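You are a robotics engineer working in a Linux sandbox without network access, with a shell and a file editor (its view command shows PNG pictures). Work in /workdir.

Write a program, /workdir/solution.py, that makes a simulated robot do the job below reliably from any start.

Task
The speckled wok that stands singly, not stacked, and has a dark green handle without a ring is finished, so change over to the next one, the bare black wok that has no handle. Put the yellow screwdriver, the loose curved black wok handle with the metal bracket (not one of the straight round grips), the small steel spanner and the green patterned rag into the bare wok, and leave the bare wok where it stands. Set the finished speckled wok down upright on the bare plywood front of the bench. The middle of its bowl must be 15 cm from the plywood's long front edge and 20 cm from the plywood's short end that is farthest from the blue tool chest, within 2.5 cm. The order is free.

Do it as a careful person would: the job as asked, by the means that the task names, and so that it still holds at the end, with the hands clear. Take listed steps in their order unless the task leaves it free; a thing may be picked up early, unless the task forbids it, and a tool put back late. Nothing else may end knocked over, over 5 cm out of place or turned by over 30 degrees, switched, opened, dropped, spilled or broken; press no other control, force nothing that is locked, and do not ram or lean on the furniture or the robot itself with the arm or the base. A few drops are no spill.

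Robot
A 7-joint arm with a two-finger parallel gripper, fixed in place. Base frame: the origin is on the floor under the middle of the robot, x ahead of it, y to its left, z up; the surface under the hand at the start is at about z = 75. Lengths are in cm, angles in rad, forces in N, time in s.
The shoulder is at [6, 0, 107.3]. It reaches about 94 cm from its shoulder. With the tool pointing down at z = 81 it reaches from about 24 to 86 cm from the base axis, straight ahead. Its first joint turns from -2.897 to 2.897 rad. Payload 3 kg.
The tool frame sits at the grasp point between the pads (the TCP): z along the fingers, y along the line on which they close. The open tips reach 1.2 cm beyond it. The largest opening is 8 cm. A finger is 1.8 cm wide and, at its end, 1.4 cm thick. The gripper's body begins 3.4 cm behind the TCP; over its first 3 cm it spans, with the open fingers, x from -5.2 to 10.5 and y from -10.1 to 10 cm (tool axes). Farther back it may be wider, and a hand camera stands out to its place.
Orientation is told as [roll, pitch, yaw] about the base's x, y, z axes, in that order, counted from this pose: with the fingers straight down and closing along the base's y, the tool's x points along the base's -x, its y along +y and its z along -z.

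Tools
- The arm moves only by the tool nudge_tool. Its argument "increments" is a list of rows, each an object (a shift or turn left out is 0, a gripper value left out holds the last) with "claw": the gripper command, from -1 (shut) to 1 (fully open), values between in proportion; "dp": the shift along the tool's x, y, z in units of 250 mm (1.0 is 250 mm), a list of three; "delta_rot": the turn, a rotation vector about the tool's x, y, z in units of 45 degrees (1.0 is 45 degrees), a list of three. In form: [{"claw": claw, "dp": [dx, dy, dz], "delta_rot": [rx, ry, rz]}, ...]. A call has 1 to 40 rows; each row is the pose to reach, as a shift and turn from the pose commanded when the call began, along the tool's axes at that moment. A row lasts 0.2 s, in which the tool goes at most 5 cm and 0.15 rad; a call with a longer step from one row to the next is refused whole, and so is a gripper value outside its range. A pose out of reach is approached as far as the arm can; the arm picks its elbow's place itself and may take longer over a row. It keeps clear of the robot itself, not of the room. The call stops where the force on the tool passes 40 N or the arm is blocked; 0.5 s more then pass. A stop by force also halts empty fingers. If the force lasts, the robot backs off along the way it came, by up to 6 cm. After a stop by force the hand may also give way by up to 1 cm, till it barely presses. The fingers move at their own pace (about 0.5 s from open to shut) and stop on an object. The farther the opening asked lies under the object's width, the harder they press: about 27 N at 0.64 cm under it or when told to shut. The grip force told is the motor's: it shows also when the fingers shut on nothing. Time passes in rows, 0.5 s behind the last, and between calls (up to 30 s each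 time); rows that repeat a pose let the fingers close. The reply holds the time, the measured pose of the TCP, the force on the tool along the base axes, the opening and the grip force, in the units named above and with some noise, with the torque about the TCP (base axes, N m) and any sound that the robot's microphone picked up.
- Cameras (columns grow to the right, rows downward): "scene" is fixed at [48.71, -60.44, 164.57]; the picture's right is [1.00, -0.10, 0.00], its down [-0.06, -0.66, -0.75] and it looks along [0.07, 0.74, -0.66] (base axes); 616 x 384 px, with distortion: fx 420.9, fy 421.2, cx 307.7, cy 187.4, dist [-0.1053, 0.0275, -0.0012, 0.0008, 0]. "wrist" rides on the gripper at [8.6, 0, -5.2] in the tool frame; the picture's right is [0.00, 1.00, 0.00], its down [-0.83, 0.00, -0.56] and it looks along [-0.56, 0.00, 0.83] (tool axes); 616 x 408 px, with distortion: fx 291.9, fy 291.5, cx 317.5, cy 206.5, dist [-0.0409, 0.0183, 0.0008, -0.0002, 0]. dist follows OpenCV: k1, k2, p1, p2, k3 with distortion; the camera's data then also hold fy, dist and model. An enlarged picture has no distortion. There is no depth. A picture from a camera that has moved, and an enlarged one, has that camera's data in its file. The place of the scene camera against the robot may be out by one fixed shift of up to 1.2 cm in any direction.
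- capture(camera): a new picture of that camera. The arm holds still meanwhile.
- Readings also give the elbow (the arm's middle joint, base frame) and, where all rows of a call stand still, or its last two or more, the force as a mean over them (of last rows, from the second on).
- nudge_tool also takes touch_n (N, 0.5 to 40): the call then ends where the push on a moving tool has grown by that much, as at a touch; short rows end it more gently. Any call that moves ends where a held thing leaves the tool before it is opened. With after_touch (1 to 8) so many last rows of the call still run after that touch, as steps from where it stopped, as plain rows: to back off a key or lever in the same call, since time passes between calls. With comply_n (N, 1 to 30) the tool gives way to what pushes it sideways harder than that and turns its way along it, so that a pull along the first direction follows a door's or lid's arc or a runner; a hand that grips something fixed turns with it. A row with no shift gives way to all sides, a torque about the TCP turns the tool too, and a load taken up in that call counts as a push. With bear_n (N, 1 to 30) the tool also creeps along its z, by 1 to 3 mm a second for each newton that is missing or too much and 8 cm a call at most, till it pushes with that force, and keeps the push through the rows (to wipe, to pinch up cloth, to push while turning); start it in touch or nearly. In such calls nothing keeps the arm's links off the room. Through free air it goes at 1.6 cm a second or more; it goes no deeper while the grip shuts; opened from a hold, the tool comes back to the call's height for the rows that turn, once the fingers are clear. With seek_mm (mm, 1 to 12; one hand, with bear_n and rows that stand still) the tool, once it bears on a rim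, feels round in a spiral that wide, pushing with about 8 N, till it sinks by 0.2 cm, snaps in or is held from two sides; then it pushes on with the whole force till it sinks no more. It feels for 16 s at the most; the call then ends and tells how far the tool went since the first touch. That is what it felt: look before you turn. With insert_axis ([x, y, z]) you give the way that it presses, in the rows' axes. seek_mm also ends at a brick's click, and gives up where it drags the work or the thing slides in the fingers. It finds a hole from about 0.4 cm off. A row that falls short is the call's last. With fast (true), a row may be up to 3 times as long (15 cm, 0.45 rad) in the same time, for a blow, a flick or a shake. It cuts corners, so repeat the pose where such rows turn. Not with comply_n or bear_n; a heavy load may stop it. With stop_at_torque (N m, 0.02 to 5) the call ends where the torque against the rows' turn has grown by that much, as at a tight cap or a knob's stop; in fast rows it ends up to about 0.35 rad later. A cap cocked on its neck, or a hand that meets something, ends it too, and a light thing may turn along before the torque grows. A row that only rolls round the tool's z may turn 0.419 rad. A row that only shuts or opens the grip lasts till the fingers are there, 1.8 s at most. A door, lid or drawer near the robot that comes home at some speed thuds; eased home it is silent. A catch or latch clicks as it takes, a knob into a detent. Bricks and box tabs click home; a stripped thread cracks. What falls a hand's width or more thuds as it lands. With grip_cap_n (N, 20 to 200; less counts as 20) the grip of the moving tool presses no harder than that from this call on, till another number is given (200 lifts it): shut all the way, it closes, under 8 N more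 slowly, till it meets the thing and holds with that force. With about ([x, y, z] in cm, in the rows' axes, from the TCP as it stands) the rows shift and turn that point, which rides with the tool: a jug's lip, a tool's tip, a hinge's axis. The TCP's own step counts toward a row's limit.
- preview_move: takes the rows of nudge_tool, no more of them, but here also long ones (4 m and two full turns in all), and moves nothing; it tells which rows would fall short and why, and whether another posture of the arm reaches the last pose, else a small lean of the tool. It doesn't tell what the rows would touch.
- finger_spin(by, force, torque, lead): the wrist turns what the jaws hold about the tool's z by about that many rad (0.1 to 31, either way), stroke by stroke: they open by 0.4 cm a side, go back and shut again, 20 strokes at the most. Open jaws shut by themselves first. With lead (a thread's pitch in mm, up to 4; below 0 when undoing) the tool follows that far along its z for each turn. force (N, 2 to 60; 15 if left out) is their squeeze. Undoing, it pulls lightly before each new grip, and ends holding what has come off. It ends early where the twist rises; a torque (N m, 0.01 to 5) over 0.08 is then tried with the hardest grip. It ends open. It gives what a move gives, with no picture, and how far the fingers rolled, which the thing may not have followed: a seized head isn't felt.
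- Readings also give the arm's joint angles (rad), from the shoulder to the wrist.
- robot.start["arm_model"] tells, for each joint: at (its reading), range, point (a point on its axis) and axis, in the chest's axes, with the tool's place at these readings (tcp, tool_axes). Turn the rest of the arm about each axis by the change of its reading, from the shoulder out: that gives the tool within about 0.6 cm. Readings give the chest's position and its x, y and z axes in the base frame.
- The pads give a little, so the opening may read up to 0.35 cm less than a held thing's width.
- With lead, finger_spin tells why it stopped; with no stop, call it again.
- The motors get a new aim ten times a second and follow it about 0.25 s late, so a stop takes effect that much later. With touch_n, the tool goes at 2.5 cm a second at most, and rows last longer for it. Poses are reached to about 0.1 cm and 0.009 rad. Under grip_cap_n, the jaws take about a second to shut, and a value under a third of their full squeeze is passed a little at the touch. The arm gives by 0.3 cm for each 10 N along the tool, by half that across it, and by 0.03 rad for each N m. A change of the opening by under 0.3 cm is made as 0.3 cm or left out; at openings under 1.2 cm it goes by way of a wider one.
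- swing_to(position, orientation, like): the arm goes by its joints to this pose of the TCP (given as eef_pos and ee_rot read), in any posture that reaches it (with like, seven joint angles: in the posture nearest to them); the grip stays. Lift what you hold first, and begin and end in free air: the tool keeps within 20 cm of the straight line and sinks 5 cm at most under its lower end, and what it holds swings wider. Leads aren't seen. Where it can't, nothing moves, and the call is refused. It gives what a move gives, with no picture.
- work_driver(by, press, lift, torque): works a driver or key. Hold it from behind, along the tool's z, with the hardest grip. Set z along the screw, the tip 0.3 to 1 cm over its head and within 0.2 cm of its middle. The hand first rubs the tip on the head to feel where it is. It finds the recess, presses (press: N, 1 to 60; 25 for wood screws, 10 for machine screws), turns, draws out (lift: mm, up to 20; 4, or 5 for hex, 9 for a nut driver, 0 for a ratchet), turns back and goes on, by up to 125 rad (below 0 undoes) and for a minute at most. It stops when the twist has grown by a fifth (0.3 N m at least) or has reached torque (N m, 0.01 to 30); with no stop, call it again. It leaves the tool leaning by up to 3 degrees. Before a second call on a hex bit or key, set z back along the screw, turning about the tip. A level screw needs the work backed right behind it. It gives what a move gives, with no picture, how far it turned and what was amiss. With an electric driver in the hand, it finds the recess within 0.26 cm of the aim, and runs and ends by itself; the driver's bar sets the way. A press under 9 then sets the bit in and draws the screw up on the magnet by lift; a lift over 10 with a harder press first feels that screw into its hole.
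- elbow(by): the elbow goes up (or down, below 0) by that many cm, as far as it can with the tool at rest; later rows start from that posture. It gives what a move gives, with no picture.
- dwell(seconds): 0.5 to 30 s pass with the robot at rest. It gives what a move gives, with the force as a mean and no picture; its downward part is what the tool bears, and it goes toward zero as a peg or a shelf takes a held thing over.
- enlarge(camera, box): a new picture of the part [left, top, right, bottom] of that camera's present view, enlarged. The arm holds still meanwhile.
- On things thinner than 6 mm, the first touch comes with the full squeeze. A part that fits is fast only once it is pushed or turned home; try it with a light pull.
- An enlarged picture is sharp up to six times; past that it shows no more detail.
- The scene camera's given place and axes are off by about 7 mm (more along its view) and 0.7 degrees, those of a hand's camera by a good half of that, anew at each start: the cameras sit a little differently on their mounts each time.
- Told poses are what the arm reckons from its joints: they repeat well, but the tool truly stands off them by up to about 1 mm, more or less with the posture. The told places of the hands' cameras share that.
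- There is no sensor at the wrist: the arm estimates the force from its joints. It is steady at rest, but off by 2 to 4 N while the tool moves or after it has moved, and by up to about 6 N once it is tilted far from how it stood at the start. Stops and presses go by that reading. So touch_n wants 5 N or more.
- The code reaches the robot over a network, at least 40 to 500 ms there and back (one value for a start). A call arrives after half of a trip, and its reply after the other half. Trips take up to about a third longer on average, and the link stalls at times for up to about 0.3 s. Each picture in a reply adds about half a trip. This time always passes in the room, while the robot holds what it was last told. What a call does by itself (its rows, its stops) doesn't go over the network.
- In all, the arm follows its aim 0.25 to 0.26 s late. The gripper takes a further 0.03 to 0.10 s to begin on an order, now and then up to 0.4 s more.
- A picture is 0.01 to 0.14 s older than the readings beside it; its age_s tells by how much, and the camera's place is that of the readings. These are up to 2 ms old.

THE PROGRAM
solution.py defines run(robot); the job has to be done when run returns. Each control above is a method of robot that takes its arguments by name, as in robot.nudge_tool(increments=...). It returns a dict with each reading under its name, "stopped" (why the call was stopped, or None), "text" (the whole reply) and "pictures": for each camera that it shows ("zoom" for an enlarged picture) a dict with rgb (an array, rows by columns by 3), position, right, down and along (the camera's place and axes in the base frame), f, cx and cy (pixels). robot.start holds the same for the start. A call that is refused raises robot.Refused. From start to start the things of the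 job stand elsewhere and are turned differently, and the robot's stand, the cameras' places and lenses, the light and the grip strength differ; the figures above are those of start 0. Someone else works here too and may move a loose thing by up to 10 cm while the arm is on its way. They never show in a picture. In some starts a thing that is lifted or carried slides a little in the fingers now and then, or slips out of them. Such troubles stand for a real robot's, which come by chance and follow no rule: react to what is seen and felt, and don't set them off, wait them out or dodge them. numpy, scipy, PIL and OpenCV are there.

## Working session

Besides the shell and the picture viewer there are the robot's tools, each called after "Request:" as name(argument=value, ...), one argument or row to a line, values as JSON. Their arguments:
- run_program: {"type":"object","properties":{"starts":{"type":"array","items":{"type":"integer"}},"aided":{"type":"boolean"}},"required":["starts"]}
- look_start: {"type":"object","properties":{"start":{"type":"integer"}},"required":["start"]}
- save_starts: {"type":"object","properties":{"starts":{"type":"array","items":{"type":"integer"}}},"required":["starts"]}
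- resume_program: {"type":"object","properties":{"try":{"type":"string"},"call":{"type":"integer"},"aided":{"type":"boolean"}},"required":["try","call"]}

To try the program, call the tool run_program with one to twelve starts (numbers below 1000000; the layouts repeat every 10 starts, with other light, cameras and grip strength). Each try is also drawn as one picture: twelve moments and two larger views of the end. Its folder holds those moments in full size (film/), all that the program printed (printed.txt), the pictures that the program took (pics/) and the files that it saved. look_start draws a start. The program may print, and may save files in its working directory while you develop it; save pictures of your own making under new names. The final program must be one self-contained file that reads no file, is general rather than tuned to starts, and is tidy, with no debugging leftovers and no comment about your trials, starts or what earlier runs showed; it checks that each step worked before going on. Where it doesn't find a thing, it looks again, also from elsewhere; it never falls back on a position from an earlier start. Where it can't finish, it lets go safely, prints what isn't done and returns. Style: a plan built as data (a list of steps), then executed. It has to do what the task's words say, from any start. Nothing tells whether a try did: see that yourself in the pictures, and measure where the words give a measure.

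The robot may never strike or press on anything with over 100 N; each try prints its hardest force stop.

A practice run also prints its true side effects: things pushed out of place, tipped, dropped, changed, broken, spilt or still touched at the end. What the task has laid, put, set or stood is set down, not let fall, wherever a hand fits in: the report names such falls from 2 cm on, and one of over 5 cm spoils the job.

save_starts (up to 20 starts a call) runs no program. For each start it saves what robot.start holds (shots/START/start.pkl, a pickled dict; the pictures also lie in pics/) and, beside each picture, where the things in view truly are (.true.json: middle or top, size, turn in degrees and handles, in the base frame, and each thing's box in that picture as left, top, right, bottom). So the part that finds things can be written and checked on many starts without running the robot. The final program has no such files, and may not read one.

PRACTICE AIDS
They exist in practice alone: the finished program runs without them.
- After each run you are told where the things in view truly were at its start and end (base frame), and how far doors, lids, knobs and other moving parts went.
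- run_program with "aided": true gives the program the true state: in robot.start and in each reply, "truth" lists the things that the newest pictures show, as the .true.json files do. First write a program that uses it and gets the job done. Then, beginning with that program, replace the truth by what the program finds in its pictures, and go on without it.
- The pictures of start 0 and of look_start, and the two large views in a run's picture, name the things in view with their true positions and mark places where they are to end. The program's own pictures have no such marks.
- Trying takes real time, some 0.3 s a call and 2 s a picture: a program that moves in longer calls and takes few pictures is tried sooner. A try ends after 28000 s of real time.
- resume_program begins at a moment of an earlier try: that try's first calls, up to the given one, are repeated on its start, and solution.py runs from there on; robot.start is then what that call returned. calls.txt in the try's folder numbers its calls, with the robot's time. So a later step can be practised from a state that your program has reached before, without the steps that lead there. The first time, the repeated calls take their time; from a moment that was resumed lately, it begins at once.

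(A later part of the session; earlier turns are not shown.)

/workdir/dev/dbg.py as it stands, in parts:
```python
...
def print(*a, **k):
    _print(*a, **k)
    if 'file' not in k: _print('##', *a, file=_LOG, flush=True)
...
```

Request:
run_program(
  starts=[2310,4471,5832,7193,8654,9015,11376,23737,35098,46459,57811,69173],
  aided=false,
)

```text
start 2310: the program ran to its end; ended at 361 s after 159 calls; force stops 0; side effects: none; picture: runs/021_start2310/film.png
truly, at the start (base frame, cm): screwdriver middle [47.0, 65.0, 77.3], turned 51.0 degrees; bare wok middle [48.4, 18.7, 79.1], turned -45.0 degrees; wok handle middle [69.4, 44.7, 80.2], turned -133.0 degrees; spanner middle [24.5, 25.9, 75.2], turned -24.0 degrees; speckled wok middle [48.7, 62.6, 79.4], turned -29.0 degrees; plywood bench front top [47.0, 18.0, 75.0], turned -45.0 degrees; patterned rag middle [56.8, 46.6, 75.2], its own corners [[53.0, 40.8, 75.5], [50.9, 43.8, 75.3], [60.3, 52.0, 75.3], [62.5, 49.0, 75.5]], 41% lying open
truly, at the end (base frame, cm): screwdriver middle [51.2, 18.2, 77.1], turned -42.0 degrees; bare wok middle [48.4, 18.7, 79.1], turned -45.0 degrees; wok handle middle [46.9, 21.4, 77.8], turned -133.0 degrees; spanner middle [47.3, 19.0, 75.5], turned 46.0 degrees; speckled wok middle [19.7, 47.4, 79.4], turned -26.0 degrees; plywood bench front top [47.0, 18.0, 75.0], turned -45.0 degrees; patterned rag middle [49.3, 17.9, 77.3], its own corners [[45.7, 12.1, 78.3], [43.9, 14.8, 76.1], [52.7, 23.1, 76.0], [54.3, 21.1, 78.7]], 28% lying open; wok handle middle [-1.9, 57.9, 81.1], turned -26.0 degrees
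done: survey the bench
done: put the spanner into the bare wok
done: put the screwdriver into the bare wok
done: set the speckled wok on the plywood
done: put the loose handle into the bare wok
done: put the rag into the bare wok
done: check the speckled wok's place

start 4471: the program ran to its end; ended at 381 s after 160 calls; force stops 0; side effects: none; picture: runs/021_start4471/film.png
truly, at the start (base frame, cm): screwdriver middle [43.4, 68.5, 77.3], turned 51.0 degrees; bare wok middle [44.9, 22.3, 79.1], turned -45.0 degrees; wok handle middle [65.8, 48.2, 80.2], turned -133.0 degrees; spanner middle [23.1, 32.3, 75.2], turned 72.0 degrees; speckled wok middle [45.2, 66.1, 79.4], turned -29.0 degrees; plywood bench front top [43.5, 21.6, 75.0], turned -45.0 degrees; patterned rag middle [53.2, 50.1, 75.2], its own corners [[49.4, 44.4, 75.5], [47.4, 47.3, 75.3], [56.8, 55.5, 75.3], [58.9, 52.6, 75.5]], 41% lying open
truly, at the end (base frame, cm): screwdriver middle [47.4, 22.2, 77.1], turned -45.0 degrees; bare wok middle [44.9, 22.3, 79.1], turned -45.0 degrees; wok handle middle [44.0, 23.7, 78.1], turned -125.0 degrees; spanner middle [45.0, 23.5, 75.5], turned 46.0 degrees; speckled wok middle [15.8, 50.9, 79.4], turned -27.0 degrees; plywood bench front top [43.5, 21.6, 75.0], turned -45.0 degrees; patterned rag middle [45.8, 21.6, 77.5], its own corners [[42.4, 15.8, 78.7], [40.7, 18.0, 76.6], [48.8, 27.1, 76.1], [50.6, 25.2, 78.8]], 32% lying open; wok handle middle [-5.7, 61.6, 81.1], turned -26.0 degrees
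done: survey the bench
done: put the spanner into the bare wok
done: put the screwdriver into the bare wok
done: set the speckled wok on the plywood
done: put the loose handle into the bare wok
done: put the rag into the bare wok
done: check the speckled wok's place

start 5832: the program ran to its end; ended at 330 s after 161 calls; force stops 0; side effects: none; picture: runs/021_start5832/film.png
truly, at the start (base frame, cm): screwdriver middle [68.6, -36.3, 77.3], turned -39.0 degrees; bare wok middle [22.3, -37.8, 79.1], turned -135.0 degrees; wok handle middle [48.2, -58.8, 80.2], turned 137.0 degrees; spanner middle [46.0, -15.9, 75.2], turned -57.0 degrees; speckled wok middle [66.1, -38.1, 79.4], turned -119.0 degrees; plywood bench front top [21.6, -36.4, 75.0], turned -135.0 degrees; patterned rag middle [50.1, -46.2, 75.2], its own corners [[44.4, -42.4, 75.5], [47.3, -40.3, 75.3], [55.5, -49.7, 75.3], [52.6, -51.9, 75.5]], 41% lying open
truly, at the end (base frame, cm): screwdriver middle [22.3, -40.3, 77.1], turned -135.0 degrees; bare wok middle [22.3, -37.8, 79.1], turned -135.0 degrees; wok handle middle [25.0, -36.6, 77.8], turned 136.0 degrees; spanner middle [23.1, -37.4, 75.5], turned -44.0 degrees; speckled wok middle [50.9, -8.8, 79.4], turned -117.0 degrees; plywood bench front top [21.6, -36.4, 75.0], turned -135.0 degrees; patterned rag middle [20.1, -40.2, 77.5], its own corners [[14.5, -36.9, 76.0], [16.8, -34.9, 78.2], [25.4, -43.7, 77.9], [22.9, -45.7, 76.8]], 29% lying open; wok handle middle [61.6, 12.7, 81.1], turned -116.0 degrees
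done: survey the bench
done: put the spanner into the bare wok
done: put the screwdriver into the bare wok
done: set the speckled wok on the plywood
done: put the loose handle into the bare wok
done: put the rag into the bare wok
done: check the speckled wok's place

start 7193: the program ran to its end; ended at 368 s after 160 calls; force stops 0; side effects: none; picture: runs/021_start7193/film.png
truly, at the start (base frame, cm): screwdriver middle [74.2, 12.7, 77.3], turned 6.0 degrees; bare wok middle [42.5, -21.0, 79.1], turned -90.0 degrees; wok handle middle [75.6, -17.5, 80.2], turned -178.0 degrees; spanner middle [46.0, 3.9, 75.2], turned -165.0 degrees; speckled wok middle [73.7, 9.8, 79.4], turned -75.0 degrees; plywood bench front top [41.0, -20.5, 75.0], turned -90.0 degrees; patterned rag middle [68.1, -7.2, 75.2], its own corners [[61.3, -8.6, 75.5], [62.0, -5.0, 75.3], [74.4, -5.9, 75.3], [73.8, -9.5, 75.5]], 41% lying open; wok handle middle [67.3, 32.9, 81.1], turned -74.0 degrees
truly, at the end (base frame, cm): screwdriver middle [44.3, -22.9, 77.1], turned -89.0 degrees; bare wok middle [42.5, -21.0, 79.1], turned -90.0 degrees; wok handle middle [43.4, -18.1, 77.8], turned -179.0 degrees; spanner middle [42.1, -20.3, 75.5], turned -179.0 degrees; speckled wok middle [42.3, 19.5, 79.4], turned -70.0 degrees; plywood bench front top [41.0, -20.5, 75.0], turned -90.0 degrees; patterned rag middle [42.8, -23.7, 77.6], its own corners [[36.3, -25.1, 76.3], [36.9, -22.3, 78.5], [48.9, -22.5, 78.3], [48.5, -25.5, 76.7]], 28% lying open; wok handle middle [34.3, 42.2, 81.1], turned -70.0 degrees
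done: survey the bench
done: put the spanner into the bare wok
done: put the screwdriver into the bare wok
done: set the speckled wok on the plywood
done: put the loose handle into the bare wok
done: put the rag into the bare wok
done: check the speckled wok's place

start 8654: the program ran to its end; ended at 401 s after 180 calls; force stops 0; side effects: none; picture: runs/021_start8654/film.png
truly, at the start (base frame, cm): screwdriver middle [79.2, 22.8, 77.3], turned 6.0 degrees; bare wok middle [47.5, -11.0, 79.1], turned -90.0 degrees; wok handle middle [80.6, -7.5, 80.2], turned -178.0 degrees; spanner middle [40.4, 24.8, 75.2], turned -28.0 degrees; speckled wok middle [78.7, 19.8, 79.4], turned -74.0 degrees; plywood bench front top [46.0, -10.5, 75.0], turned -90.0 degrees; patterned rag middle [73.1, 2.8, 75.2], its own corners [[66.3, 1.4, 75.5], [67.0, 5.0, 75.3], [79.4, 4.1, 75.3], [78.8, 0.5, 75.5]], 41% lying open
truly, at the end (base frame, cm): screwdriver middle [49.2, -13.0, 77.1], turned -88.0 degrees; bare wok middle [47.5, -11.0, 79.1], turned -90.0 degrees; wok handle middle [48.5, -8.1, 77.8], turned -179.0 degrees; spanner middle [47.8, -10.3, 75.5], turned 1.0 degrees; speckled wok middle [47.1, 29.8, 79.4], turned -71.0 degrees; plywood bench front top [46.0, -10.5, 75.0], turned -90.0 degrees; patterned rag middle [47.8, -12.8, 77.6], its own corners [[41.3, -14.6, 78.3], [41.5, -11.5, 77.1], [53.9, -11.2, 76.9], [53.6, -14.2, 78.4]], 33% lying open; wok handle middle [39.3, 52.6, 81.1], turned -71.0 degrees
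done: survey the bench
done: put the spanner into the bare wok
done: put the screwdriver into the bare wok
done: set the speckled wok on the plywood
loose handle: it was lost while lifting
done: put the loose handle into the bare wok
done: put the rag into the bare wok
done: check the speckled wok's place

start 9015: the program ran to its end; ended at 332 s after 160 calls; force stops 0; side effects: none; picture: runs/021_start9015/film.png
truly, at the start (base frame, cm): screwdriver middle [46.9, 65.0, 77.3], turned 51.0 degrees; bare wok middle [48.4, 18.8, 79.1], turned -45.0 degrees; wok handle middle [69.4, 44.7, 80.2], turned -133.0 degrees; spanner middle [24.9, 50.9, 75.2], turned -17.0 degrees; speckled wok middle [48.7, 62.6, 79.4], turned -29.0 degrees; plywood bench front top [47.0, 18.0, 75.0], turned -45.0 degrees; patterned rag middle [56.7, 46.6, 75.2], its own corners [[53.0, 40.9, 75.5], [50.9, 43.8, 75.3], [60.3, 52.0, 75.3], [62.5, 49.1, 75.5]], 41% lying open
truly, at the end (base frame, cm): screwdriver middle [51.0, 18.7, 77.1], turned -44.0 degrees; bare wok middle [48.4, 18.8, 79.1], turned -45.0 degrees; wok handle middle [47.4, 21.1, 77.8], turned -133.0 degrees; spanner middle [47.9, 19.5, 75.5], turned -134.0 degrees; speckled wok middle [19.1, 47.3, 79.4], turned -28.0 degrees; plywood bench front top [47.0, 18.0, 75.0], turned -45.0 degrees; patterned rag middle [49.8, 18.0, 77.6], its own corners [[46.5, 12.2, 78.3], [44.5, 14.4, 77.1], [52.8, 23.5, 76.7], [54.8, 21.3, 78.4]], 34% lying open; wok handle middle [-2.2, 58.4, 81.1], turned -27.0 degrees
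done: survey the bench
done: put the spanner into the bare wok
done: put the screwdriver into the bare wok
done: set the speckled wok on the plywood
done: put the loose handle into the bare wok
done: put the rag into the bare wok
done: check the speckled wok's place

start 11376: the program ran to its end; ended at 370 s after 163 calls; force stops 0; side effects: none; picture: runs/021_start11376/film.png
truly, at the start (base frame, cm): screwdriver middle [39.9, 72.1, 77.3], turned 51.0 degrees; bare wok middle [41.4, 25.8, 79.1], turned -45.0 degrees; wok handle middle [62.3, 51.7, 80.2], turned -133.0 degrees; spanner middle [28.6, 44.7, 75.2], turned 130.0 degrees; speckled wok middle [41.6, 69.7, 79.4], turned -29.0 degrees; plywood bench front top [40.0, 25.1, 75.0], turned -45.0 degrees; patterned rag middle [49.7, 53.6, 75.2], its own corners [[45.9, 47.9, 75.5], [43.8, 50.9, 75.3], [53.3, 59.1, 75.3], [55.4, 56.1, 75.5]], 41% lying open
truly, at the end (base frame, cm): screwdriver middle [43.7, 25.6, 77.1], turned -44.0 degrees; bare wok middle [41.4, 25.8, 79.1], turned -45.0 degrees; wok handle middle [40.0, 28.6, 77.8], turned -134.0 degrees; spanner middle [41.0, 26.7, 75.5], turned -135.0 degrees; speckled wok middle [12.4, 54.2, 79.4], turned -28.0 degrees; plywood bench front top [40.0, 25.1, 75.0], turned -45.0 degrees; patterned rag middle [43.1, 24.4, 77.5], its own corners [[40.0, 18.5, 76.6], [37.9, 20.6, 78.0], [46.1, 30.0, 78.0], [48.3, 27.6, 77.2]], 32% lying open; wok handle middle [-8.9, 65.5, 81.1], turned -28.0 degrees
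done: survey the bench
done: put the spanner into the bare wok
done: put the screwdriver into the bare wok
done: set the speckled wok on the plywood
done: put the loose handle into the bare wok
done: put the rag into the bare wok
done: check the speckled wok's place

start 23737: the program ran to its end; ended at 350 s after 163 calls; force stops 0; side effects: none; picture: runs/021_start23737/film.png
truly, at the start (base frame, cm): screwdriver middle [65.0, -39.9, 77.3], turned -39.0 degrees; bare wok middle [18.7, -41.4, 79.1], turned -135.0 degrees; wok handle middle [44.7, -62.3, 80.2], turned 137.0 degrees; spanner middle [44.8, -11.6, 75.2], turned 98.0 degrees; speckled wok middle [62.6, -41.6, 79.4], turned -119.0 degrees; plywood bench front top [18.0, -39.9, 75.0], turned -135.0 degrees; patterned rag middle [46.6, -49.7, 75.2], its own corners [[40.8, -45.9, 75.5], [43.8, -43.8, 75.3], [52.0, -53.2, 75.3], [49.0, -55.4, 75.5]], 41% lying open
truly, at the end (base frame, cm): screwdriver middle [18.8, -44.1, 77.2], turned -135.0 degrees; bare wok middle [18.8, -41.4, 79.1], turned -135.0 degrees; wok handle middle [21.5, -40.3, 77.8], turned 135.0 degrees; spanner middle [19.7, -41.3, 75.5], turned 135.0 degrees; speckled wok middle [47.3, -12.1, 79.4], turned -117.0 degrees; plywood bench front top [18.0, -39.9, 75.0], turned -135.0 degrees; patterned rag middle [18.2, -42.6, 77.5], its own corners [[12.6, -38.9, 78.3], [14.9, -37.3, 76.2], [23.6, -46.1, 76.6], [21.2, -47.8, 78.8]], 31% lying open; screw middle [52.7, 2.2, 81.8], turned -27.0 degrees; wok handle middle [58.2, 9.3, 81.1], turned -117.0 degrees
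done: survey the bench
done: put the spanner into the bare wok
done: put the screwdriver into the bare wok
done: set the speckled wok on the plywood
done: put the loose handle into the bare wok
done: put the rag into the bare wok
done: check the speckled wok's place

start 35098: the program ran to its end; ended at 412 s after 161 calls; force stops 0; side effects: none; picture: runs/021_start35098/film.png
truly, at the start (base frame, cm): screwdriver middle [43.4, 68.5, 77.3], turned 51.0 degrees; bare wok middle [44.9, 22.3, 79.1], turned -45.0 degrees; wok handle middle [65.8, 48.2, 80.2], turned -133.0 degrees; spanner middle [25.2, 38.0, 75.2], turned 68.0 degrees; speckled wok middle [45.2, 66.1, 79.4], turned -29.0 degrees; plywood bench front top [43.5, 21.6, 75.0], turned -45.0 degrees; patterned rag middle [53.2, 50.1, 75.2], its own corners [[49.4, 44.4, 75.5], [47.4, 47.3, 75.3], [56.8, 55.5, 75.3], [58.9, 52.6, 75.5]], 41% lying open; eye bolt middle [59.1, 37.1, 79.1], turned -45.0 degrees; screw middle [31.2, 72.1, 81.8], turned 60.0 degrees; eye bolt middle [59.4, 39.8, 77.0], turned -45.0 degrees; screw middle [32.5, 73.3, 80.7], turned 61.0 degrees; eye bolt middle [62.0, 35.4, 79.6], turned -45.0 degrees; screw middle [32.8, 75.1, 81.8], turned 60.0 degrees; thin round grip middle [65.0, 43.1, 79.1], turned -45.0 degrees; clear screw tub middle [62.9, 55.9, 78.0], turned -45.0 degrees; thick round grip middle [65.4, 45.9, 77.0], turned -45.0 degrees
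truly, at the end (base frame, cm): screwdriver middle [47.5, 22.4, 77.1], turned -45.0 degrees; bare wok middle [44.9, 22.4, 79.1], turned -45.0 degrees; wok handle middle [43.8, 25.0, 77.8], turned -134.0 degrees; spanner middle [43.6, 22.6, 75.5], turned 44.0 degrees; speckled wok middle [16.1, 50.9, 79.4], turned -27.0 degrees; plywood bench front top [43.5, 21.6, 75.0], turned -45.0 degrees; patterned rag middle [46.5, 21.3, 77.7], its own corners [[43.3, 15.4, 77.5], [41.1, 17.8, 77.6], [49.7, 26.8, 77.7], [51.8, 24.2, 77.9]], 34% lying open; wok handle middle [-5.4, 61.7, 81.1], turned -26.0 degrees
done: survey the bench
done: put the spanner into the bare wok
done: put the screwdriver into the bare wok
done: set the speckled wok on the plywood
done: put the loose handle into the bare wok
done: put the rag into the bare wok
done: check the speckled wok's place

start 46459: the program ran to its end; ended at 376 s after 164 calls; force stops 0; side effects: none; picture: runs/021_start46459/film.png
truly, at the start (base frame, cm): screwdriver middle [47.0, 65.0, 77.3], turned 51.0 degrees; bare wok middle [48.4, 18.7, 79.1], turned -45.0 degrees; wok handle middle [69.4, 44.7, 80.2], turned -133.0 degrees; spanner middle [19.9, 33.2, 75.2], turned -159.0 degrees; speckled wok middle [48.7, 62.6, 79.4], turned -29.0 degrees; plywood bench front top [47.0, 18.0, 75.0], turned -45.0 degrees; patterned rag middle [56.8, 46.6, 75.2], its own corners [[53.0, 40.8, 75.5], [50.9, 43.8, 75.3], [60.3, 52.0, 75.3], [62.5, 49.0, 75.5]], 41% lying open; wok handle middle [27.8, 74.4, 81.1], turned -29.0 degrees
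truly, at the end (base frame, cm): screwdriver middle [51.1, 18.4, 77.1], turned -44.0 degrees; bare wok middle [48.4, 18.7, 79.1], turned -45.0 degrees; wok handle middle [46.9, 21.5, 77.8], turned -134.0 degrees; spanner middle [48.3, 19.1, 75.5], turned -134.0 degrees; speckled wok middle [19.5, 47.2, 79.4], turned -27.0 degrees; plywood bench front top [47.0, 18.0, 75.0], turned -45.0 degrees; patterned rag middle [50.7, 16.6, 78.2], its own corners [[48.3, 11.2, 76.4], [45.7, 13.0, 78.2], [54.0, 21.8, 78.0], [55.8, 19.5, 78.1]], 30% lying open; wok handle middle [-2.0, 58.2, 81.1], turned -27.0 degrees
done: survey the bench
done: put the spanner into the bare wok
done: put the screwdriver into the bare wok
done: set the speckled wok on the plywood
done: put the loose handle into the bare wok
done: put the rag into the bare wok
done: check the speckled wok's place

start 57811: the program ran to its end; ended at 356 s after 163 calls; force stops 0; side effects: none; picture: runs/021_start57811/film.png
truly, at the start (base frame, cm): screwdriver middle [43.4, 68.5, 77.3], turned 51.0 degrees; bare wok middle [44.9, 22.3, 79.1], turned -45.0 degrees; wok handle middle [65.8, 48.2, 80.2], turned -133.0 degrees; spanner middle [23.1, 32.3, 75.2], turned 72.0 degrees; speckled wok middle [45.2, 66.1, 79.4], turned -29.0 degrees; plywood bench front top [43.5, 21.6, 75.0], turned -45.0 degrees; patterned rag middle [53.2, 50.1, 75.2], its own corners [[49.4, 44.4, 75.5], [47.4, 47.3, 75.3], [56.8, 55.5, 75.3], [58.9, 52.6, 75.5]], 41% lying open
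truly, at the end (base frame, cm): screwdriver middle [47.5, 22.2, 77.1], turned -45.0 degrees; bare wok middle [44.9, 22.3, 79.1], turned -45.0 degrees; wok handle middle [44.1, 24.4, 77.7], turned -132.0 degrees; spanner middle [44.7, 22.9, 75.5], turned 46.0 degrees; speckled wok middle [16.0, 50.8, 79.4], turned -27.0 degrees; plywood bench front top [43.5, 21.6, 75.0], turned -45.0 degrees; patterned rag middle [46.0, 21.6, 77.5], its own corners [[42.5, 15.9, 78.3], [40.7, 18.2, 76.6], [49.3, 26.9, 76.3], [51.1, 24.8, 78.7]], 30% lying open; wok handle middle [-5.4, 61.7, 81.1], turned -27.0 degrees
done: survey the bench
done: put the spanner into the bare wok
done: put the screwdriver into the bare wok
done: set the speckled wok on the plywood
done: put the loose handle into the bare wok
done: put the rag into the bare wok
done: check the speckled wok's place

start 69173: the program ran to its end; ended at 336 s after 164 calls; force stops 0; side effects: none; picture: runs/021_start69173/film.png
truly, at the start (base frame, cm): screwdriver middle [74.2, 12.7, 77.3], turned 6.0 degrees; bare wok middle [42.5, -21.0, 79.1], turned -90.0 degrees; wok handle middle [75.6, -17.5, 80.2], turned -178.0 degrees; spanner middle [46.0, 3.9, 75.2], turned -165.0 degrees; speckled wok middle [73.7, 9.8, 79.4], turned -75.0 degrees; plywood bench front top [41.0, -20.5, 75.0], turned -90.0 degrees; patterned rag middle [68.1, -7.2, 75.2], its own corners [[61.3, -8.6, 75.5], [62.0, -5.0, 75.3], [74.4, -5.9, 75.3], [73.8, -9.5, 75.5]], 41% lying open; eye bolt middle [63.0, -20.5, 79.1], turned -90.0 degrees; eye bolt middle [63.8, -23.8, 79.6], turned -90.0 degrees; eye bolt middle [65.1, -18.9, 77.0], turned -90.0 degrees; thin round grip middle [71.5, -20.5, 79.1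], turned -90.0 degrees; thick round grip middle [72.3, -23.8, 79.6], turned -90.0 degrees; eye bolt middle [65.7, -25.5, 77.0], turned -90.0 degrees; eye bolt middle [63.9, -28.8, 77.0], turned -90.0 degrees; eyeless round grip middle [72.0, -22.2, 77.0], turned -90.0 degrees; thick round grip middle [73.7, -18.9, 77.0], turned -90.0 degrees
truly, at the end (base frame, cm): screwdriver middle [43.4, -23.1, 77.0], turned -88.0 degrees; bare wok middle [42.5, -21.0, 79.1], turned -90.0 degrees; wok handle middle [43.2, -18.1, 77.8], turned -178.0 degrees; spanner middle [41.8, -20.5, 75.5], turned -179.0 degrees; speckled wok middle [42.2, 19.7, 79.4], turned -72.0 degrees; plywood bench front top [41.0, -20.5, 75.0], turned -90.0 degrees; patterned rag middle [42.3, -22.3, 77.4], its own corners [[35.6, -23.6, 78.7], [36.1, -21.1, 76.0], [48.5, -20.8, 76.4], [48.0, -24.0, 78.2]], 29% lying open; screw middle [35.9, 33.6, 81.8], turned 18.0 degrees; wok handle middle [34.7, 42.6, 81.1], turned -72.0 degrees
done: survey the bench
done: put the spanner into the bare wok
done: put the screwdriver into the bare wok
done: set the speckled wok on the plywood
done: put the loose handle into the bare wok
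done: put the rag into the bare wok
done: check the speckled wok's place
```

```bash
cd /workdir
cat > dev/meas.py <<'E'
import math,sys
# rows: start, plywood x y yaw, speckled wok end x y
for line in sys.stdin:
    s,px,py,yaw,x,y=map(float,line.split()); a=math.radians(yaw)
    u=(x-px)*math.cos(a)+(y-py)*math.sin(a); v=-(x-px)*math.sin(a)+(y-py)*math.cos(a)
    print(int(s),f'from front {v+14:.1f}  from far end {u+60:.1f}  miss {math.hypot(u+40,v-1):.1f}')
E
python3 dev/meas.py <<'E'
2310 47 18 -45 19.7 47.4
4471 43.5 21.6 -45 15.8 50.9
5832 21.6 -36.4 -135 50.9 -8.8
7193 41 -20.5 -90 42.3 19.5
8654 46 -10.5 -90 47.1 29.8
9015 47 18 -45 19.1 47.3
11376 40 25.1 -45 12.4 54.2
23737 18 -39.9 -135 47.3 -12.1
35098 43.5 21.6 -45 16.1 50.9
46459 47 18 -45 19.5 47.2
57811 43.5 21.6 -45 16.0 50.8
69173 41 -20.5 -90 42.2 19.7
E
```

```text
2310 from front 15.5  from far end 19.9  miss 0.5
4471 from front 15.1  from far end 19.7  miss 0.3
5832 from front 15.2  from far end 19.8  miss 0.3
7193 from front 15.3  from far end 20.0  miss 0.3
8654 from front 15.1  from far end 19.7  miss 0.3
9015 from front 15.0  from far end 19.6  miss 0.4
11376 from front 15.1  from far end 19.9  miss 0.1
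23737 from front 15.1  from far end 19.6  miss 0.4
35098 from front 15.3  from far end 19.9  miss 0.4
46459 from front 15.2  from far end 19.9  miss 0.2
57811 from front 15.2  from far end 19.9  miss 0.2
69173 from front 15.2  from far end 19.8  miss 0.3
```

View /workdir/runs/021_start8654/film.png

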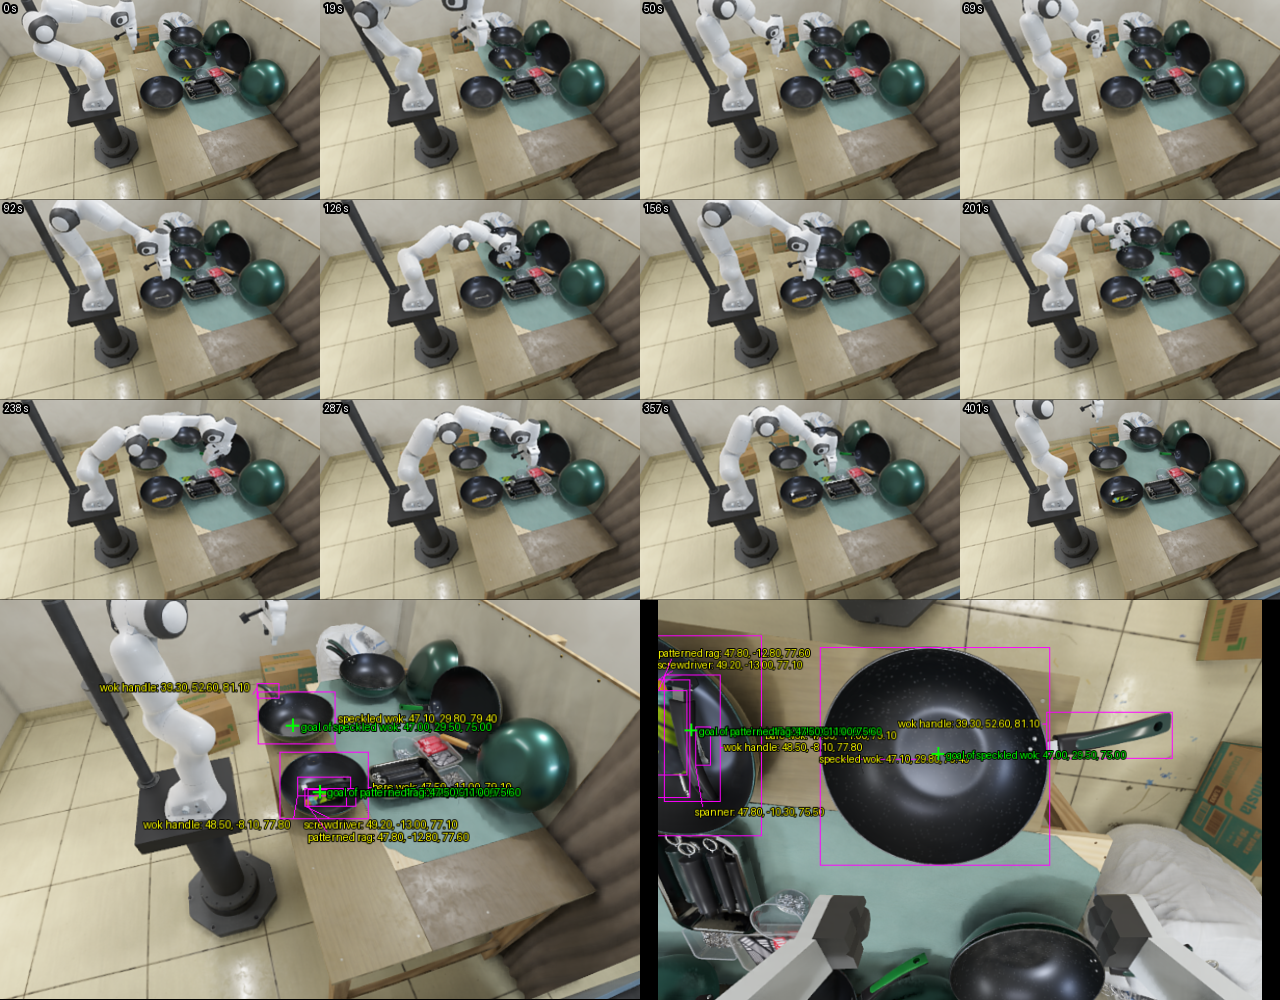

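Request:
run_program(
  starts=[120332,231444,342555,453666,564777,675888,786999,898120,909231,140563,251674,362785],
  aided=false,
)

```text
start 120332: the program ran to its end; ended at 364 s after 160 calls; force stops 0; side effects: none; picture: runs/022_start120332/film.png
truly, at the start (base frame, cm): screwdriver middle [68.6, -36.3, 77.3], turned -39.0 degrees; bare wok middle [22.3, -37.8, 79.1], turned -135.0 degrees; wok handle middle [48.2, -58.8, 80.2], turned 137.0 degrees; spanner middle [46.0, -15.9, 75.2], turned -57.0 degrees; speckled wok middle [66.1, -38.1, 79.4], turned -119.0 degrees; plywood bench front top [21.6, -36.4, 75.0], turned -135.0 degrees; patterned rag middle [50.1, -46.2, 75.2], its own corners [[44.4, -42.4, 75.5], [47.3, -40.3, 75.3], [55.5, -49.7, 75.3], [52.6, -51.9, 75.5]], 41% lying open; eye bolt middle [37.2, -52.0, 79.1], turned -135.0 degrees; eye bolt middle [35.4, -54.9, 79.6], turned -135.0 degrees
truly, at the end (base frame, cm): screwdriver middle [22.3, -40.6, 77.2], turned -134.0 degrees; bare wok middle [22.3, -37.8, 79.1], turned -135.0 degrees; wok handle middle [24.3, -37.0, 77.6], turned 137.0 degrees; spanner middle [23.1, -37.3, 75.5], turned -44.0 degrees; speckled wok middle [50.7, -9.0, 79.4], turned -117.0 degrees; plywood bench front top [21.6, -36.4, 75.0], turned -135.0 degrees; patterned rag middle [21.7, -38.7, 77.5], its own corners [[15.7, -35.5, 78.3], [18.0, -33.6, 76.5], [27.2, -41.8, 76.1], [25.1, -43.6, 78.7]], 32% lying open; screw middle [56.1, 5.3, 81.8], turned -27.0 degrees; wok handle middle [61.5, 12.5, 81.1], turned -116.0 degrees
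done: survey the bench
done: put the spanner into the bare wok
done: put the screwdriver into the bare wok
done: set the speckled wok on the plywood
done: put the loose handle into the bare wok
done: put the rag into the bare wok
done: check the speckled wok's place

start 231444: the program ran to its end; ended at 399 s after 165 calls; force stops 0; side effects: none; picture: runs/022_start231444/film.png
truly, at the start (base frame, cm): screwdriver middle [79.2, 22.7, 77.3], turned 6.0 degrees; bare wok middle [47.5, -11.0, 79.1], turned -90.0 degrees; wok handle middle [80.6, -7.5, 80.2], turned -178.0 degrees; spanner middle [40.4, 24.8, 75.2], turned -28.0 degrees; speckled wok middle [78.7, 19.8, 79.4], turned -75.0 degrees; plywood bench front top [46.0, -10.5, 75.0], turned -90.0 degrees; patterned rag middle [73.1, 2.8, 75.2], its own corners [[66.3, 1.4, 75.5], [67.0, 5.0, 75.3], [79.4, 4.1, 75.3], [78.8, 0.5, 75.5]], 41% lying open
truly, at the end (base frame, cm): screwdriver middle [49.0, -12.8, 77.1], turned -89.0 degrees; bare wok middle [47.6, -11.0, 79.1], turned -90.0 degrees; wok handle middle [48.4, -7.9, 77.8], turned -179.0 degrees; spanner middle [47.9, -10.4, 75.5], turned 1.0 degrees; speckled wok middle [47.1, 29.7, 79.4], turned -72.0 degrees; plywood bench front top [46.0, -10.5, 75.0], turned -90.0 degrees; patterned rag middle [48.0, -13.5, 77.5], its own corners [[41.7, -15.5, 76.5], [41.8, -12.5, 78.1], [54.1, -11.6, 78.3], [54.0, -14.7, 76.8]], 31% lying open; wok handle middle [39.6, 52.6, 81.1], turned -71.0 degrees
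done: survey the bench
done: put the spanner into the bare wok
done: put the screwdriver into the bare wok
done: set the speckled wok on the plywood
done: put the loose handle into the bare wok
done: put the rag into the bare wok
done: check the speckled wok's place

start 342555: the program ran to its end; ended at 421 s after 198 calls; force stops 0; side effects: none; picture: runs/022_start342555/film.png
truly, at the start (base frame, cm): screwdriver middle [46.9, 65.0, 77.3], turned 51.0 degrees; bare wok middle [48.4, 18.8, 79.1], turned -45.0 degrees; wok handle middle [69.4, 44.7, 80.2], turned -133.0 degrees; spanner middle [24.9, 50.9, 75.2], turned -17.0 degrees; speckled wok middle [48.7, 62.6, 79.4], turned -29.0 degrees; plywood bench front top [47.0, 18.0, 75.0], turned -45.0 degrees; patterned rag middle [56.7, 46.6, 75.2], its own corners [[53.0, 40.9, 75.5], [50.9, 43.8, 75.3], [60.3, 52.0, 75.3], [62.5, 49.1, 75.5]], 41% lying open; eye bolt middle [62.6, 33.6, 79.1], turned -45.0 degrees; eye bolt middle [65.5, 31.9, 79.6], turned -45.0 degrees; eye bolt middle [62.9, 36.3, 77.0], turned -45.0 degrees; screw middle [34.7, 68.6, 81.8], turned 61.0 degrees; thin round grip middle [68.6, 39.6, 79.1], turned -45.0 degrees; screw middle [36.0, 69.8, 80.7], turned 61.0 degrees
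truly, at the end (base frame, cm): screwdriver middle [51.0, 18.7, 77.1], turned -44.0 degrees; bare wok middle [48.4, 18.8, 79.1], turned -45.0 degrees; wok handle middle [46.9, 21.5, 77.8], turned -129.0 degrees; spanner middle [48.0, 19.4, 75.5], turned -135.0 degrees; speckled wok middle [19.6, 47.6, 79.4], turned -26.0 degrees; plywood bench front top [47.0, 18.0, 75.0], turned -45.0 degrees; patterned rag middle [49.8, 17.7, 77.6], its own corners [[46.9, 11.7, 77.7], [44.6, 14.1, 77.5], [52.8, 23.3, 76.9], [54.9, 21.0, 78.3]], 34% lying open; wok handle middle [-2.1, 58.1, 81.1], turned -25.0 degrees
done: survey the bench
spanner: it was lost while lifting
spanner: the arm was stopped (stopped in row 11: the held thing left the tool; the commanded pose is now the measured one)
done: put the spanner into the bare wok
done: put the screwdriver into the bare wok
done: set the speckled wok on the plywood
done: put the loose handle into the bare wok
done: put the rag into the bare wok
done: check the speckled wok's place

start 453666: the program ran to its end; ended at 356 s after 165 calls; force stops 0; side effects: none; picture: runs/022_start453666/film.png
truly, at the start (base frame, cm): screwdriver middle [39.9, 72.1, 77.3], turned 51.0 degrees; bare wok middle [41.4, 25.8, 79.1], turned -45.0 degrees; wok handle middle [62.3, 51.7, 80.2], turned -133.0 degrees; spanner middle [28.6, 44.7, 75.2], turned 130.0 degrees; speckled wok middle [41.6, 69.7, 79.4], turned -29.0 degrees; plywood bench front top [40.0, 25.1, 75.0], turned -45.0 degrees; patterned rag middle [49.7, 53.6, 75.2], its own corners [[45.9, 47.9, 75.5], [43.8, 50.9, 75.3], [53.3, 59.1, 75.3], [55.4, 56.1, 75.5]], 41% lying open
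truly, at the end (base frame, cm): screwdriver middle [44.1, 25.9, 77.2], turned -46.0 degrees; bare wok middle [41.4, 25.9, 79.1], turned -45.0 degrees; wok handle middle [40.7, 27.0, 78.1], turned -121.0 degrees; spanner middle [41.3, 26.4, 75.5], turned -134.0 degrees; speckled wok middle [12.2, 54.5, 79.4], turned -27.0 degrees; plywood bench front top [40.0, 25.1, 75.0], turned -45.0 degrees; patterned rag middle [44.1, 23.8, 77.4], its own corners [[40.8, 18.2, 76.0], [38.7, 20.6, 78.0], [47.5, 29.1, 78.1], [49.5, 26.5, 76.5]], 29% lying open; wok handle middle [-9.4, 65.2, 81.1], turned -26.0 degrees
done: survey the bench
done: put the spanner into the bare wok
done: put the screwdriver into the bare wok
done: set the speckled wok on the plywood
done: put the loose handle into the bare wok
done: put the rag into the bare wok
done: check the speckled wok's place

start 564777: the program ran to its end; ended at 366 s after 164 calls; force stops 0; side effects: none; picture: runs/022_start564777/film.png
truly, at the start (base frame, cm): screwdriver middle [65.0, -39.9, 77.3], turned -39.0 degrees; bare wok middle [18.7, -41.4, 79.1], turned -135.0 degrees; wok handle middle [44.7, -62.3, 80.2], turned 137.0 degrees; spanner middle [44.8, -11.6, 75.2], turned 98.0 degrees; speckled wok middle [62.6, -41.6, 79.4], turned -119.0 degrees; plywood bench front top [18.0, -40.0, 75.0], turned -135.0 degrees; patterned rag middle [46.6, -49.7, 75.2], its own corners [[40.8, -45.9, 75.5], [43.8, -43.8, 75.3], [52.0, -53.3, 75.3], [49.0, -55.4, 75.5]], 41% lying open; wok handle middle [74.4, -20.7, 81.1], turned -119.0 degrees
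truly, at the end (base frame, cm): screwdriver middle [18.2, -43.8, 77.1], turned -134.0 degrees; bare wok middle [18.8, -41.4, 79.1], turned -135.0 degrees; wok handle middle [21.4, -39.7, 77.8], turned 137.0 degrees; spanner middle [19.1, -40.9, 75.5], turned 135.0 degrees; speckled wok middle [47.2, -12.7, 79.4], turned -116.0 degrees; plywood bench front top [18.0, -40.0, 75.0], turned -135.0 degrees; patterned rag middle [16.1, -43.5, 78.3], its own corners [[11.1, -40.7, 76.3], [12.9, -38.4, 78.5], [21.0, -47.2, 77.8], [18.3, -48.8, 77.6]], 27% lying open; wok handle middle [57.8, 8.9, 81.1], turned -116.0 degrees
done: survey the bench
done: put the spanner into the bare wok
done: put the screwdriver into the bare wok
done: set the speckled wok on the plywood
done: put the loose handle into the bare wok
done: put the rag into the bare wok
done: check the speckled wok's place

start 675888: the program ran to its end; ended at 424 s after 177 calls; force stops 0; side effects: none; picture: runs/022_start675888/film.png
truly, at the start (base frame, cm): screwdriver middle [43.4, 68.5, 77.3], turned 51.0 degrees; bare wok middle [44.9, 22.3, 79.1], turned -45.0 degrees; wok handle middle [65.8, 48.2, 80.2], turned -133.0 degrees; spanner middle [25.2, 38.0, 75.2], turned 68.0 degrees; speckled wok middle [45.2, 66.1, 79.4], turned -29.0 degrees; plywood bench front top [43.5, 21.6, 75.0], turned -45.0 degrees; patterned rag middle [53.2, 50.1, 75.2], its own corners [[49.4, 44.4, 75.5], [47.4, 47.3, 75.3], [56.8, 55.5, 75.3], [58.9, 52.6, 75.5]], 41% lying open
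truly, at the end (base frame, cm): screwdriver middle [47.4, 21.5, 77.1], turned -91.0 degrees; bare wok middle [44.9, 22.3, 79.1], turned -45.0 degrees; wok handle middle [43.4, 25.1, 77.8], turned -132.0 degrees; spanner middle [44.4, 22.7, 75.5], turned 46.0 degrees; speckled wok middle [15.9, 50.8, 79.4], turned -27.0 degrees; plywood bench front top [43.5, 21.6, 75.0], turned -45.0 degrees; patterned rag middle [45.5, 21.5, 77.5], its own corners [[42.1, 15.7, 78.5], [40.4, 17.9, 76.7], [48.4, 27.0, 75.9], [50.6, 24.8, 78.0]], 31% lying open; wok handle middle [-5.5, 61.8, 81.1], turned -27.0 degrees
done: survey the bench
done: put the spanner into the bare wok
screwdriver: it was lost while lifting
done: put the screwdriver into the bare wok
done: set the speckled wok on the plywood
done: put the loose handle into the bare wok
done: put the rag into the bare wok
done: check the speckled wok's place

start 786999: the program ran to its end; ended at 406 s after 168 calls; force stops 0; side effects: none; picture: runs/022_start786999/film.png
truly, at the start (base frame, cm): screwdriver middle [47.0, 65.0, 77.3], turned 51.0 degrees; bare wok middle [48.4, 18.7, 79.1], turned -45.0 degrees; wok handle middle [69.4, 44.7, 80.2], turned -133.0 degrees; spanner middle [19.9, 33.2, 75.2], turned -159.0 degrees; speckled wok middle [48.7, 62.6, 79.4], turned -29.0 degrees; plywood bench front top [47.0, 18.0, 75.0], turned -45.0 degrees; patterned rag middle [56.8, 46.6, 75.2], its own corners [[53.0, 40.8, 75.5], [50.9, 43.8, 75.3], [60.3, 52.0, 75.3], [62.5, 49.0, 75.5]], 41% lying open; eye bolt middle [62.6, 33.6, 79.1], turned -45.0 degrees; eye bolt middle [65.5, 31.9, 79.6], turned -45.0 degrees; eye bolt middle [62.9, 36.3, 77.0], turned -45.0 degrees
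truly, at the end (base frame, cm): screwdriver middle [51.1, 18.4, 77.1], turned -47.0 degrees; bare wok middle [48.4, 18.7, 79.1], turned -45.0 degrees; wok handle middle [47.2, 21.4, 77.8], turned -135.0 degrees; spanner middle [48.4, 19.1, 75.5], turned -134.0 degrees; speckled wok middle [19.2, 47.4, 79.4], turned -27.0 degrees; plywood bench front top [47.0, 18.0, 75.0], turned -45.0 degrees; patterned rag middle [49.4, 18.2, 77.5], its own corners [[46.0, 12.3, 78.5], [44.5, 14.5, 76.1], [52.6, 23.6, 76.3], [54.4, 21.4, 78.6]], 29% lying open; screw middle [4.9, 52.8, 81.8], turned 63.0 degrees; wok handle middle [-2.2, 58.3, 81.1], turned -27.0 degrees
done: survey the bench
done: put the spanner into the bare wok
done: put the screwdriver into the bare wok
done: set the speckled wok on the plywood
done: put the loose handle into the bare wok
done: put the rag into the bare wok
done: check the speckled wok's place

start 898120: the program ran to its end; ended at 404 s after 161 calls; force stops 0; side effects: none; picture: runs/022_start898120/film.png
truly, at the start (base frame, cm): screwdriver middle [46.9, 65.0, 77.3], turned 51.0 degrees; bare wok middle [48.4, 18.8, 79.1], turned -45.0 degrees; wok handle middle [69.4, 44.7, 80.2], turned -133.0 degrees; spanner middle [24.5, 25.9, 75.2], turned -24.0 degrees; speckled wok middle [48.7, 62.6, 79.4], turned -29.0 degrees; plywood bench front top [47.0, 18.0, 75.0], turned -45.0 degrees; patterned rag middle [56.7, 46.6, 75.2], its own corners [[53.0, 40.9, 75.5], [50.9, 43.8, 75.3], [60.3, 52.0, 75.3], [62.5, 49.1, 75.5]], 41% lying open
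truly, at the end (base frame, cm): screwdriver middle [51.1, 18.7, 77.1], turned -44.0 degrees; bare wok middle [48.4, 18.8, 79.1], turned -45.0 degrees; wok handle middle [47.6, 21.0, 77.7], turned -133.0 degrees; spanner middle [48.4, 19.9, 75.5], turned 46.0 degrees; speckled wok middle [19.3, 47.1, 79.4], turned -27.0 degrees; plywood bench front top [47.0, 18.0, 75.0], turned -45.0 degrees; patterned rag middle [50.6, 17.5, 77.6], its own corners [[47.4, 11.6, 76.6], [45.4, 13.9, 78.1], [53.7, 23.1, 78.4], [55.8, 20.7, 76.9]], 32% lying open; wok handle middle [-2.1, 58.0, 81.1], turned -26.0 degrees
done: survey the bench
done: put the spanner into the bare wok
done: put the screwdriver into the bare wok
done: set the speckled wok on the plywood
done: put the loose handle into the bare wok
done: put the rag into the bare wok
done: check the speckled wok's place

start 909231: the program ran to its end; ended at 379 s after 177 calls; force stops 0; side effects: none; picture: runs/022_start909231/film.png
truly, at the start (base frame, cm): screwdriver middle [43.4, 68.5, 77.3], turned 51.0 degrees; bare wok middle [44.9, 22.3, 79.1], turned -45.0 degrees; wok handle middle [65.8, 48.2, 80.2], turned -133.0 degrees; spanner middle [23.1, 32.3, 75.2], turned 72.0 degrees; speckled wok middle [45.2, 66.1, 79.4], turned -29.0 degrees; plywood bench front top [43.5, 21.6, 75.0], turned -45.0 degrees; patterned rag middle [53.2, 50.1, 75.2], its own corners [[49.4, 44.4, 75.5], [47.4, 47.3, 75.3], [56.8, 55.5, 75.3], [58.9, 52.6, 75.5]], 41% lying open
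truly, at the end (base frame, cm): screwdriver middle [47.2, 22.1, 77.1], turned -45.0 degrees; bare wok middle [44.9, 22.3, 79.1], turned -45.0 degrees; wok handle middle [43.8, 24.8, 77.7], turned -135.0 degrees; spanner middle [45.0, 23.4, 75.5], turned 46.0 degrees; speckled wok middle [15.3, 51.1, 79.4], turned -21.0 degrees; plywood bench front top [43.5, 21.6, 75.0], turned -45.0 degrees; patterned rag middle [45.9, 21.7, 77.5], its own corners [[42.2, 16.1, 78.5], [40.5, 18.4, 76.5], [49.5, 26.9, 76.4], [51.2, 24.6, 78.5]], 30% lying open; wok handle middle [-7.2, 59.7, 81.1], turned -21.0 degrees
done: survey the bench
done: put the spanner into the bare wok
done: put the screwdriver into the bare wok
done: set the speckled wok on the plywood
done: put the loose handle into the bare wok
done: put the rag into the bare wok
done: check the speckled wok's place

start 140563: the program ran to its end; ended at 404 s after 161 calls; force stops 0; side effects: none; picture: runs/022_start140563/film.png
truly, at the start (base frame, cm): screwdriver middle [74.2, 12.7, 77.3], turned 6.0 degrees; bare wok middle [42.5, -21.0, 79.1], turned -90.0 degrees; wok handle middle [75.6, -17.5, 80.2], turned -178.0 degrees; spanner middle [46.0, 3.9, 75.2], turned -165.0 degrees; speckled wok middle [73.7, 9.8, 79.4], turned -75.0 degrees; plywood bench front top [41.0, -20.5, 75.0], turned -90.0 degrees; patterned rag middle [68.1, -7.2, 75.2], its own corners [[61.3, -8.6, 75.5], [62.0, -5.0, 75.3], [74.4, -5.9, 75.3], [73.8, -9.5, 75.5]], 41% lying open; eye bolt middle [63.8, -23.8, 79.6], turned -90.0 degrees; eye bolt middle [63.0, -20.5, 79.1], turned -90.0 degrees; eye bolt middle [63.9, -28.8, 77.0], turned -90.0 degrees; eye bolt middle [65.7, -25.5, 77.0],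 turned -90.0 degrees; eye bolt middle [65.1, -18.9, 77.0], turned -90.0 degrees; thin round grip middle [71.5, -20.5, 79.1], turned -90.0 degrees; thick round grip middle [72.3, -23.8, 79.6], turned -90.0 degrees; eyeless round grip middle [72.0, -22.2, 77.0], turned -90.0 degrees; thick round grip middle [72.5, -28.8, 77.0], turned -90.0 degrees
truly, at the end (base frame, cm): screwdriver middle [44.3, -24.0, 77.4], turned -99.0 degrees; bare wok middle [42.6, -21.0, 79.1], turned -90.0 degrees; wok handle middle [43.7, -18.4, 77.8], turned -179.0 degrees; spanner middle [42.3, -20.5, 75.5], turned -179.0 degrees; speckled wok middle [42.1, 19.5, 79.4], turned -72.0 degrees; plywood bench front top [41.0, -20.5, 75.0], turned -90.0 degrees; patterned rag middle [42.8, -21.2, 77.2], its own corners [[36.7, -23.7, 78.4], [36.7, -21.0, 76.3], [48.2, -18.4, 75.5], [48.7, -21.7, 76.8]], 30% lying open; wok handle middle [34.6, 42.4, 81.1], turned -72.0 degrees
done: survey the bench
done: put the spanner into the bare wok
done: put the screwdriver into the bare wok
done: set the speckled wok on the plywood
done: put the loose handle into the bare wok
done: put the rag into the bare wok
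done: check the speckled wok's place

start 251674: the program ran to its end; ended at 355 s after 161 calls; force stops 0; side effects: none; picture: runs/022_start251674/film.png
truly, at the start (base frame, cm): screwdriver middle [79.2, 22.7, 77.3], turned 6.0 degrees; bare wok middle [47.5, -11.0, 79.1], turned -90.0 degrees; wok handle middle [80.6, -7.5, 80.2], turned -178.0 degrees; spanner middle [40.4, 24.8, 75.2], turned -28.0 degrees; speckled wok middle [78.7, 19.8, 79.4], turned -75.0 degrees; plywood bench front top [46.0, -10.5, 75.0], turned -90.0 degrees; patterned rag middle [73.1, 2.8, 75.2], its own corners [[66.3, 1.4, 75.5], [67.0, 5.0, 75.3], [79.4, 4.1, 75.3], [78.8, 0.5, 75.5]], 41% lying open
truly, at the end (base frame, cm): screwdriver middle [49.0, -13.3, 77.1], turned -86.0 degrees; bare wok middle [47.5, -11.0, 79.1], turned -90.0 degrees; wok handle middle [48.4, -8.0, 77.8], turned -179.0 degrees; spanner middle [48.0, -10.4, 75.5], turned 1.0 degrees; speckled wok middle [47.1, 29.6, 79.4], turned -72.0 degrees; plywood bench front top [46.0, -10.5, 75.0], turned -90.0 degrees; patterned rag middle [47.8, -12.3, 77.5], its own corners [[41.3, -14.0, 78.5], [41.7, -11.0, 76.3], [53.9, -10.7, 76.2], [53.8, -13.6, 78.5]], 30% lying open; screw middle [40.8, 43.5, 81.8], turned 18.0 degrees; wok handle middle [39.7, 52.5, 81.1], turned -72.0 degrees
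done: survey the bench
done: put the spanner into the bare wok
done: put the screwdriver into the bare wok
done: set the speckled wok on the plywood
done: put the loose handle into the bare wok
done: put the rag into the bare wok
done: check the speckled wok's place

start 362785: the program ran to its end; ended at 371 s after 165 calls; force stops 0; side effects: none; picture: runs/022_start362785/film.png
truly, at the start (base frame, cm): screwdriver middle [47.0, 65.0, 77.3], turned 51.0 degrees; bare wok middle [48.4, 18.7, 79.1], turned -45.0 degrees; wok handle middle [69.4, 44.7, 80.2], turned -133.0 degrees; spanner middle [25.0, 50.8, 75.2], turned -17.0 degrees; speckled wok middle [48.7, 62.6, 79.4], turned -29.0 degrees; plywood bench front top [47.0, 18.0, 75.0], turned -45.0 degrees; patterned rag middle [56.8, 46.6, 75.2], its own corners [[53.0, 40.8, 75.5], [50.9, 43.8, 75.3], [60.3, 52.0, 75.3], [62.5, 49.0, 75.5]], 41% lying open; eye bolt middle [62.6, 33.6, 79.1], turned -45.0 degrees; eye bolt middle [65.5, 31.9, 79.6], turned -45.0 degrees; eye bolt middle [62.9, 36.3, 77.0], turned -45.0 degrees; thin round grip middle [68.6, 39.6, 79.1], turned -45.0 degrees; eye bolt middle [68.0, 32.0, 77.0], turned -45.0 degrees; thick round grip middle [71.5, 37.8, 79.6], turned -45.0 degrees; eye bolt middle [69.1, 28.4, 77.0], turned -45.0 degrees; thick round grip middle [69.0, 42.3, 77.0], turned -45.0 degrees; eyeless round grip middle [70.1, 38.8, 77.0], turned -45.0 degrees
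truly, at the end (base frame, cm): screwdriver middle [51.3, 18.8, 77.2], turned -45.0 degrees; bare wok middle [48.5, 18.8, 79.1], turned -45.0 degrees; wok handle middle [47.5, 21.2, 77.8], turned -133.0 degrees; spanner middle [48.1, 19.6, 75.5], turned -133.0 degrees; speckled wok middle [19.4, 47.2, 79.4], turned -28.0 degrees; plywood bench front top [47.0, 18.0, 75.0], turned -45.0 degrees; patterned rag middle [49.6, 18.2, 77.5], its own corners [[46.2, 12.5, 78.3], [44.5, 14.6, 76.4], [52.9, 23.6, 76.3], [54.6, 21.4, 78.9]], 30% lying open; wok handle middle [-1.9, 58.4, 81.1], turned -27.0 degrees
done: survey the bench
done: put the spanner into the bare wok
done: put the screwdriver into the bare wok
done: set the speckled wok on the plywood
done: put the loose handle into the bare wok
done: put the rag into the bare wok
done: check the speckled wok's place
```

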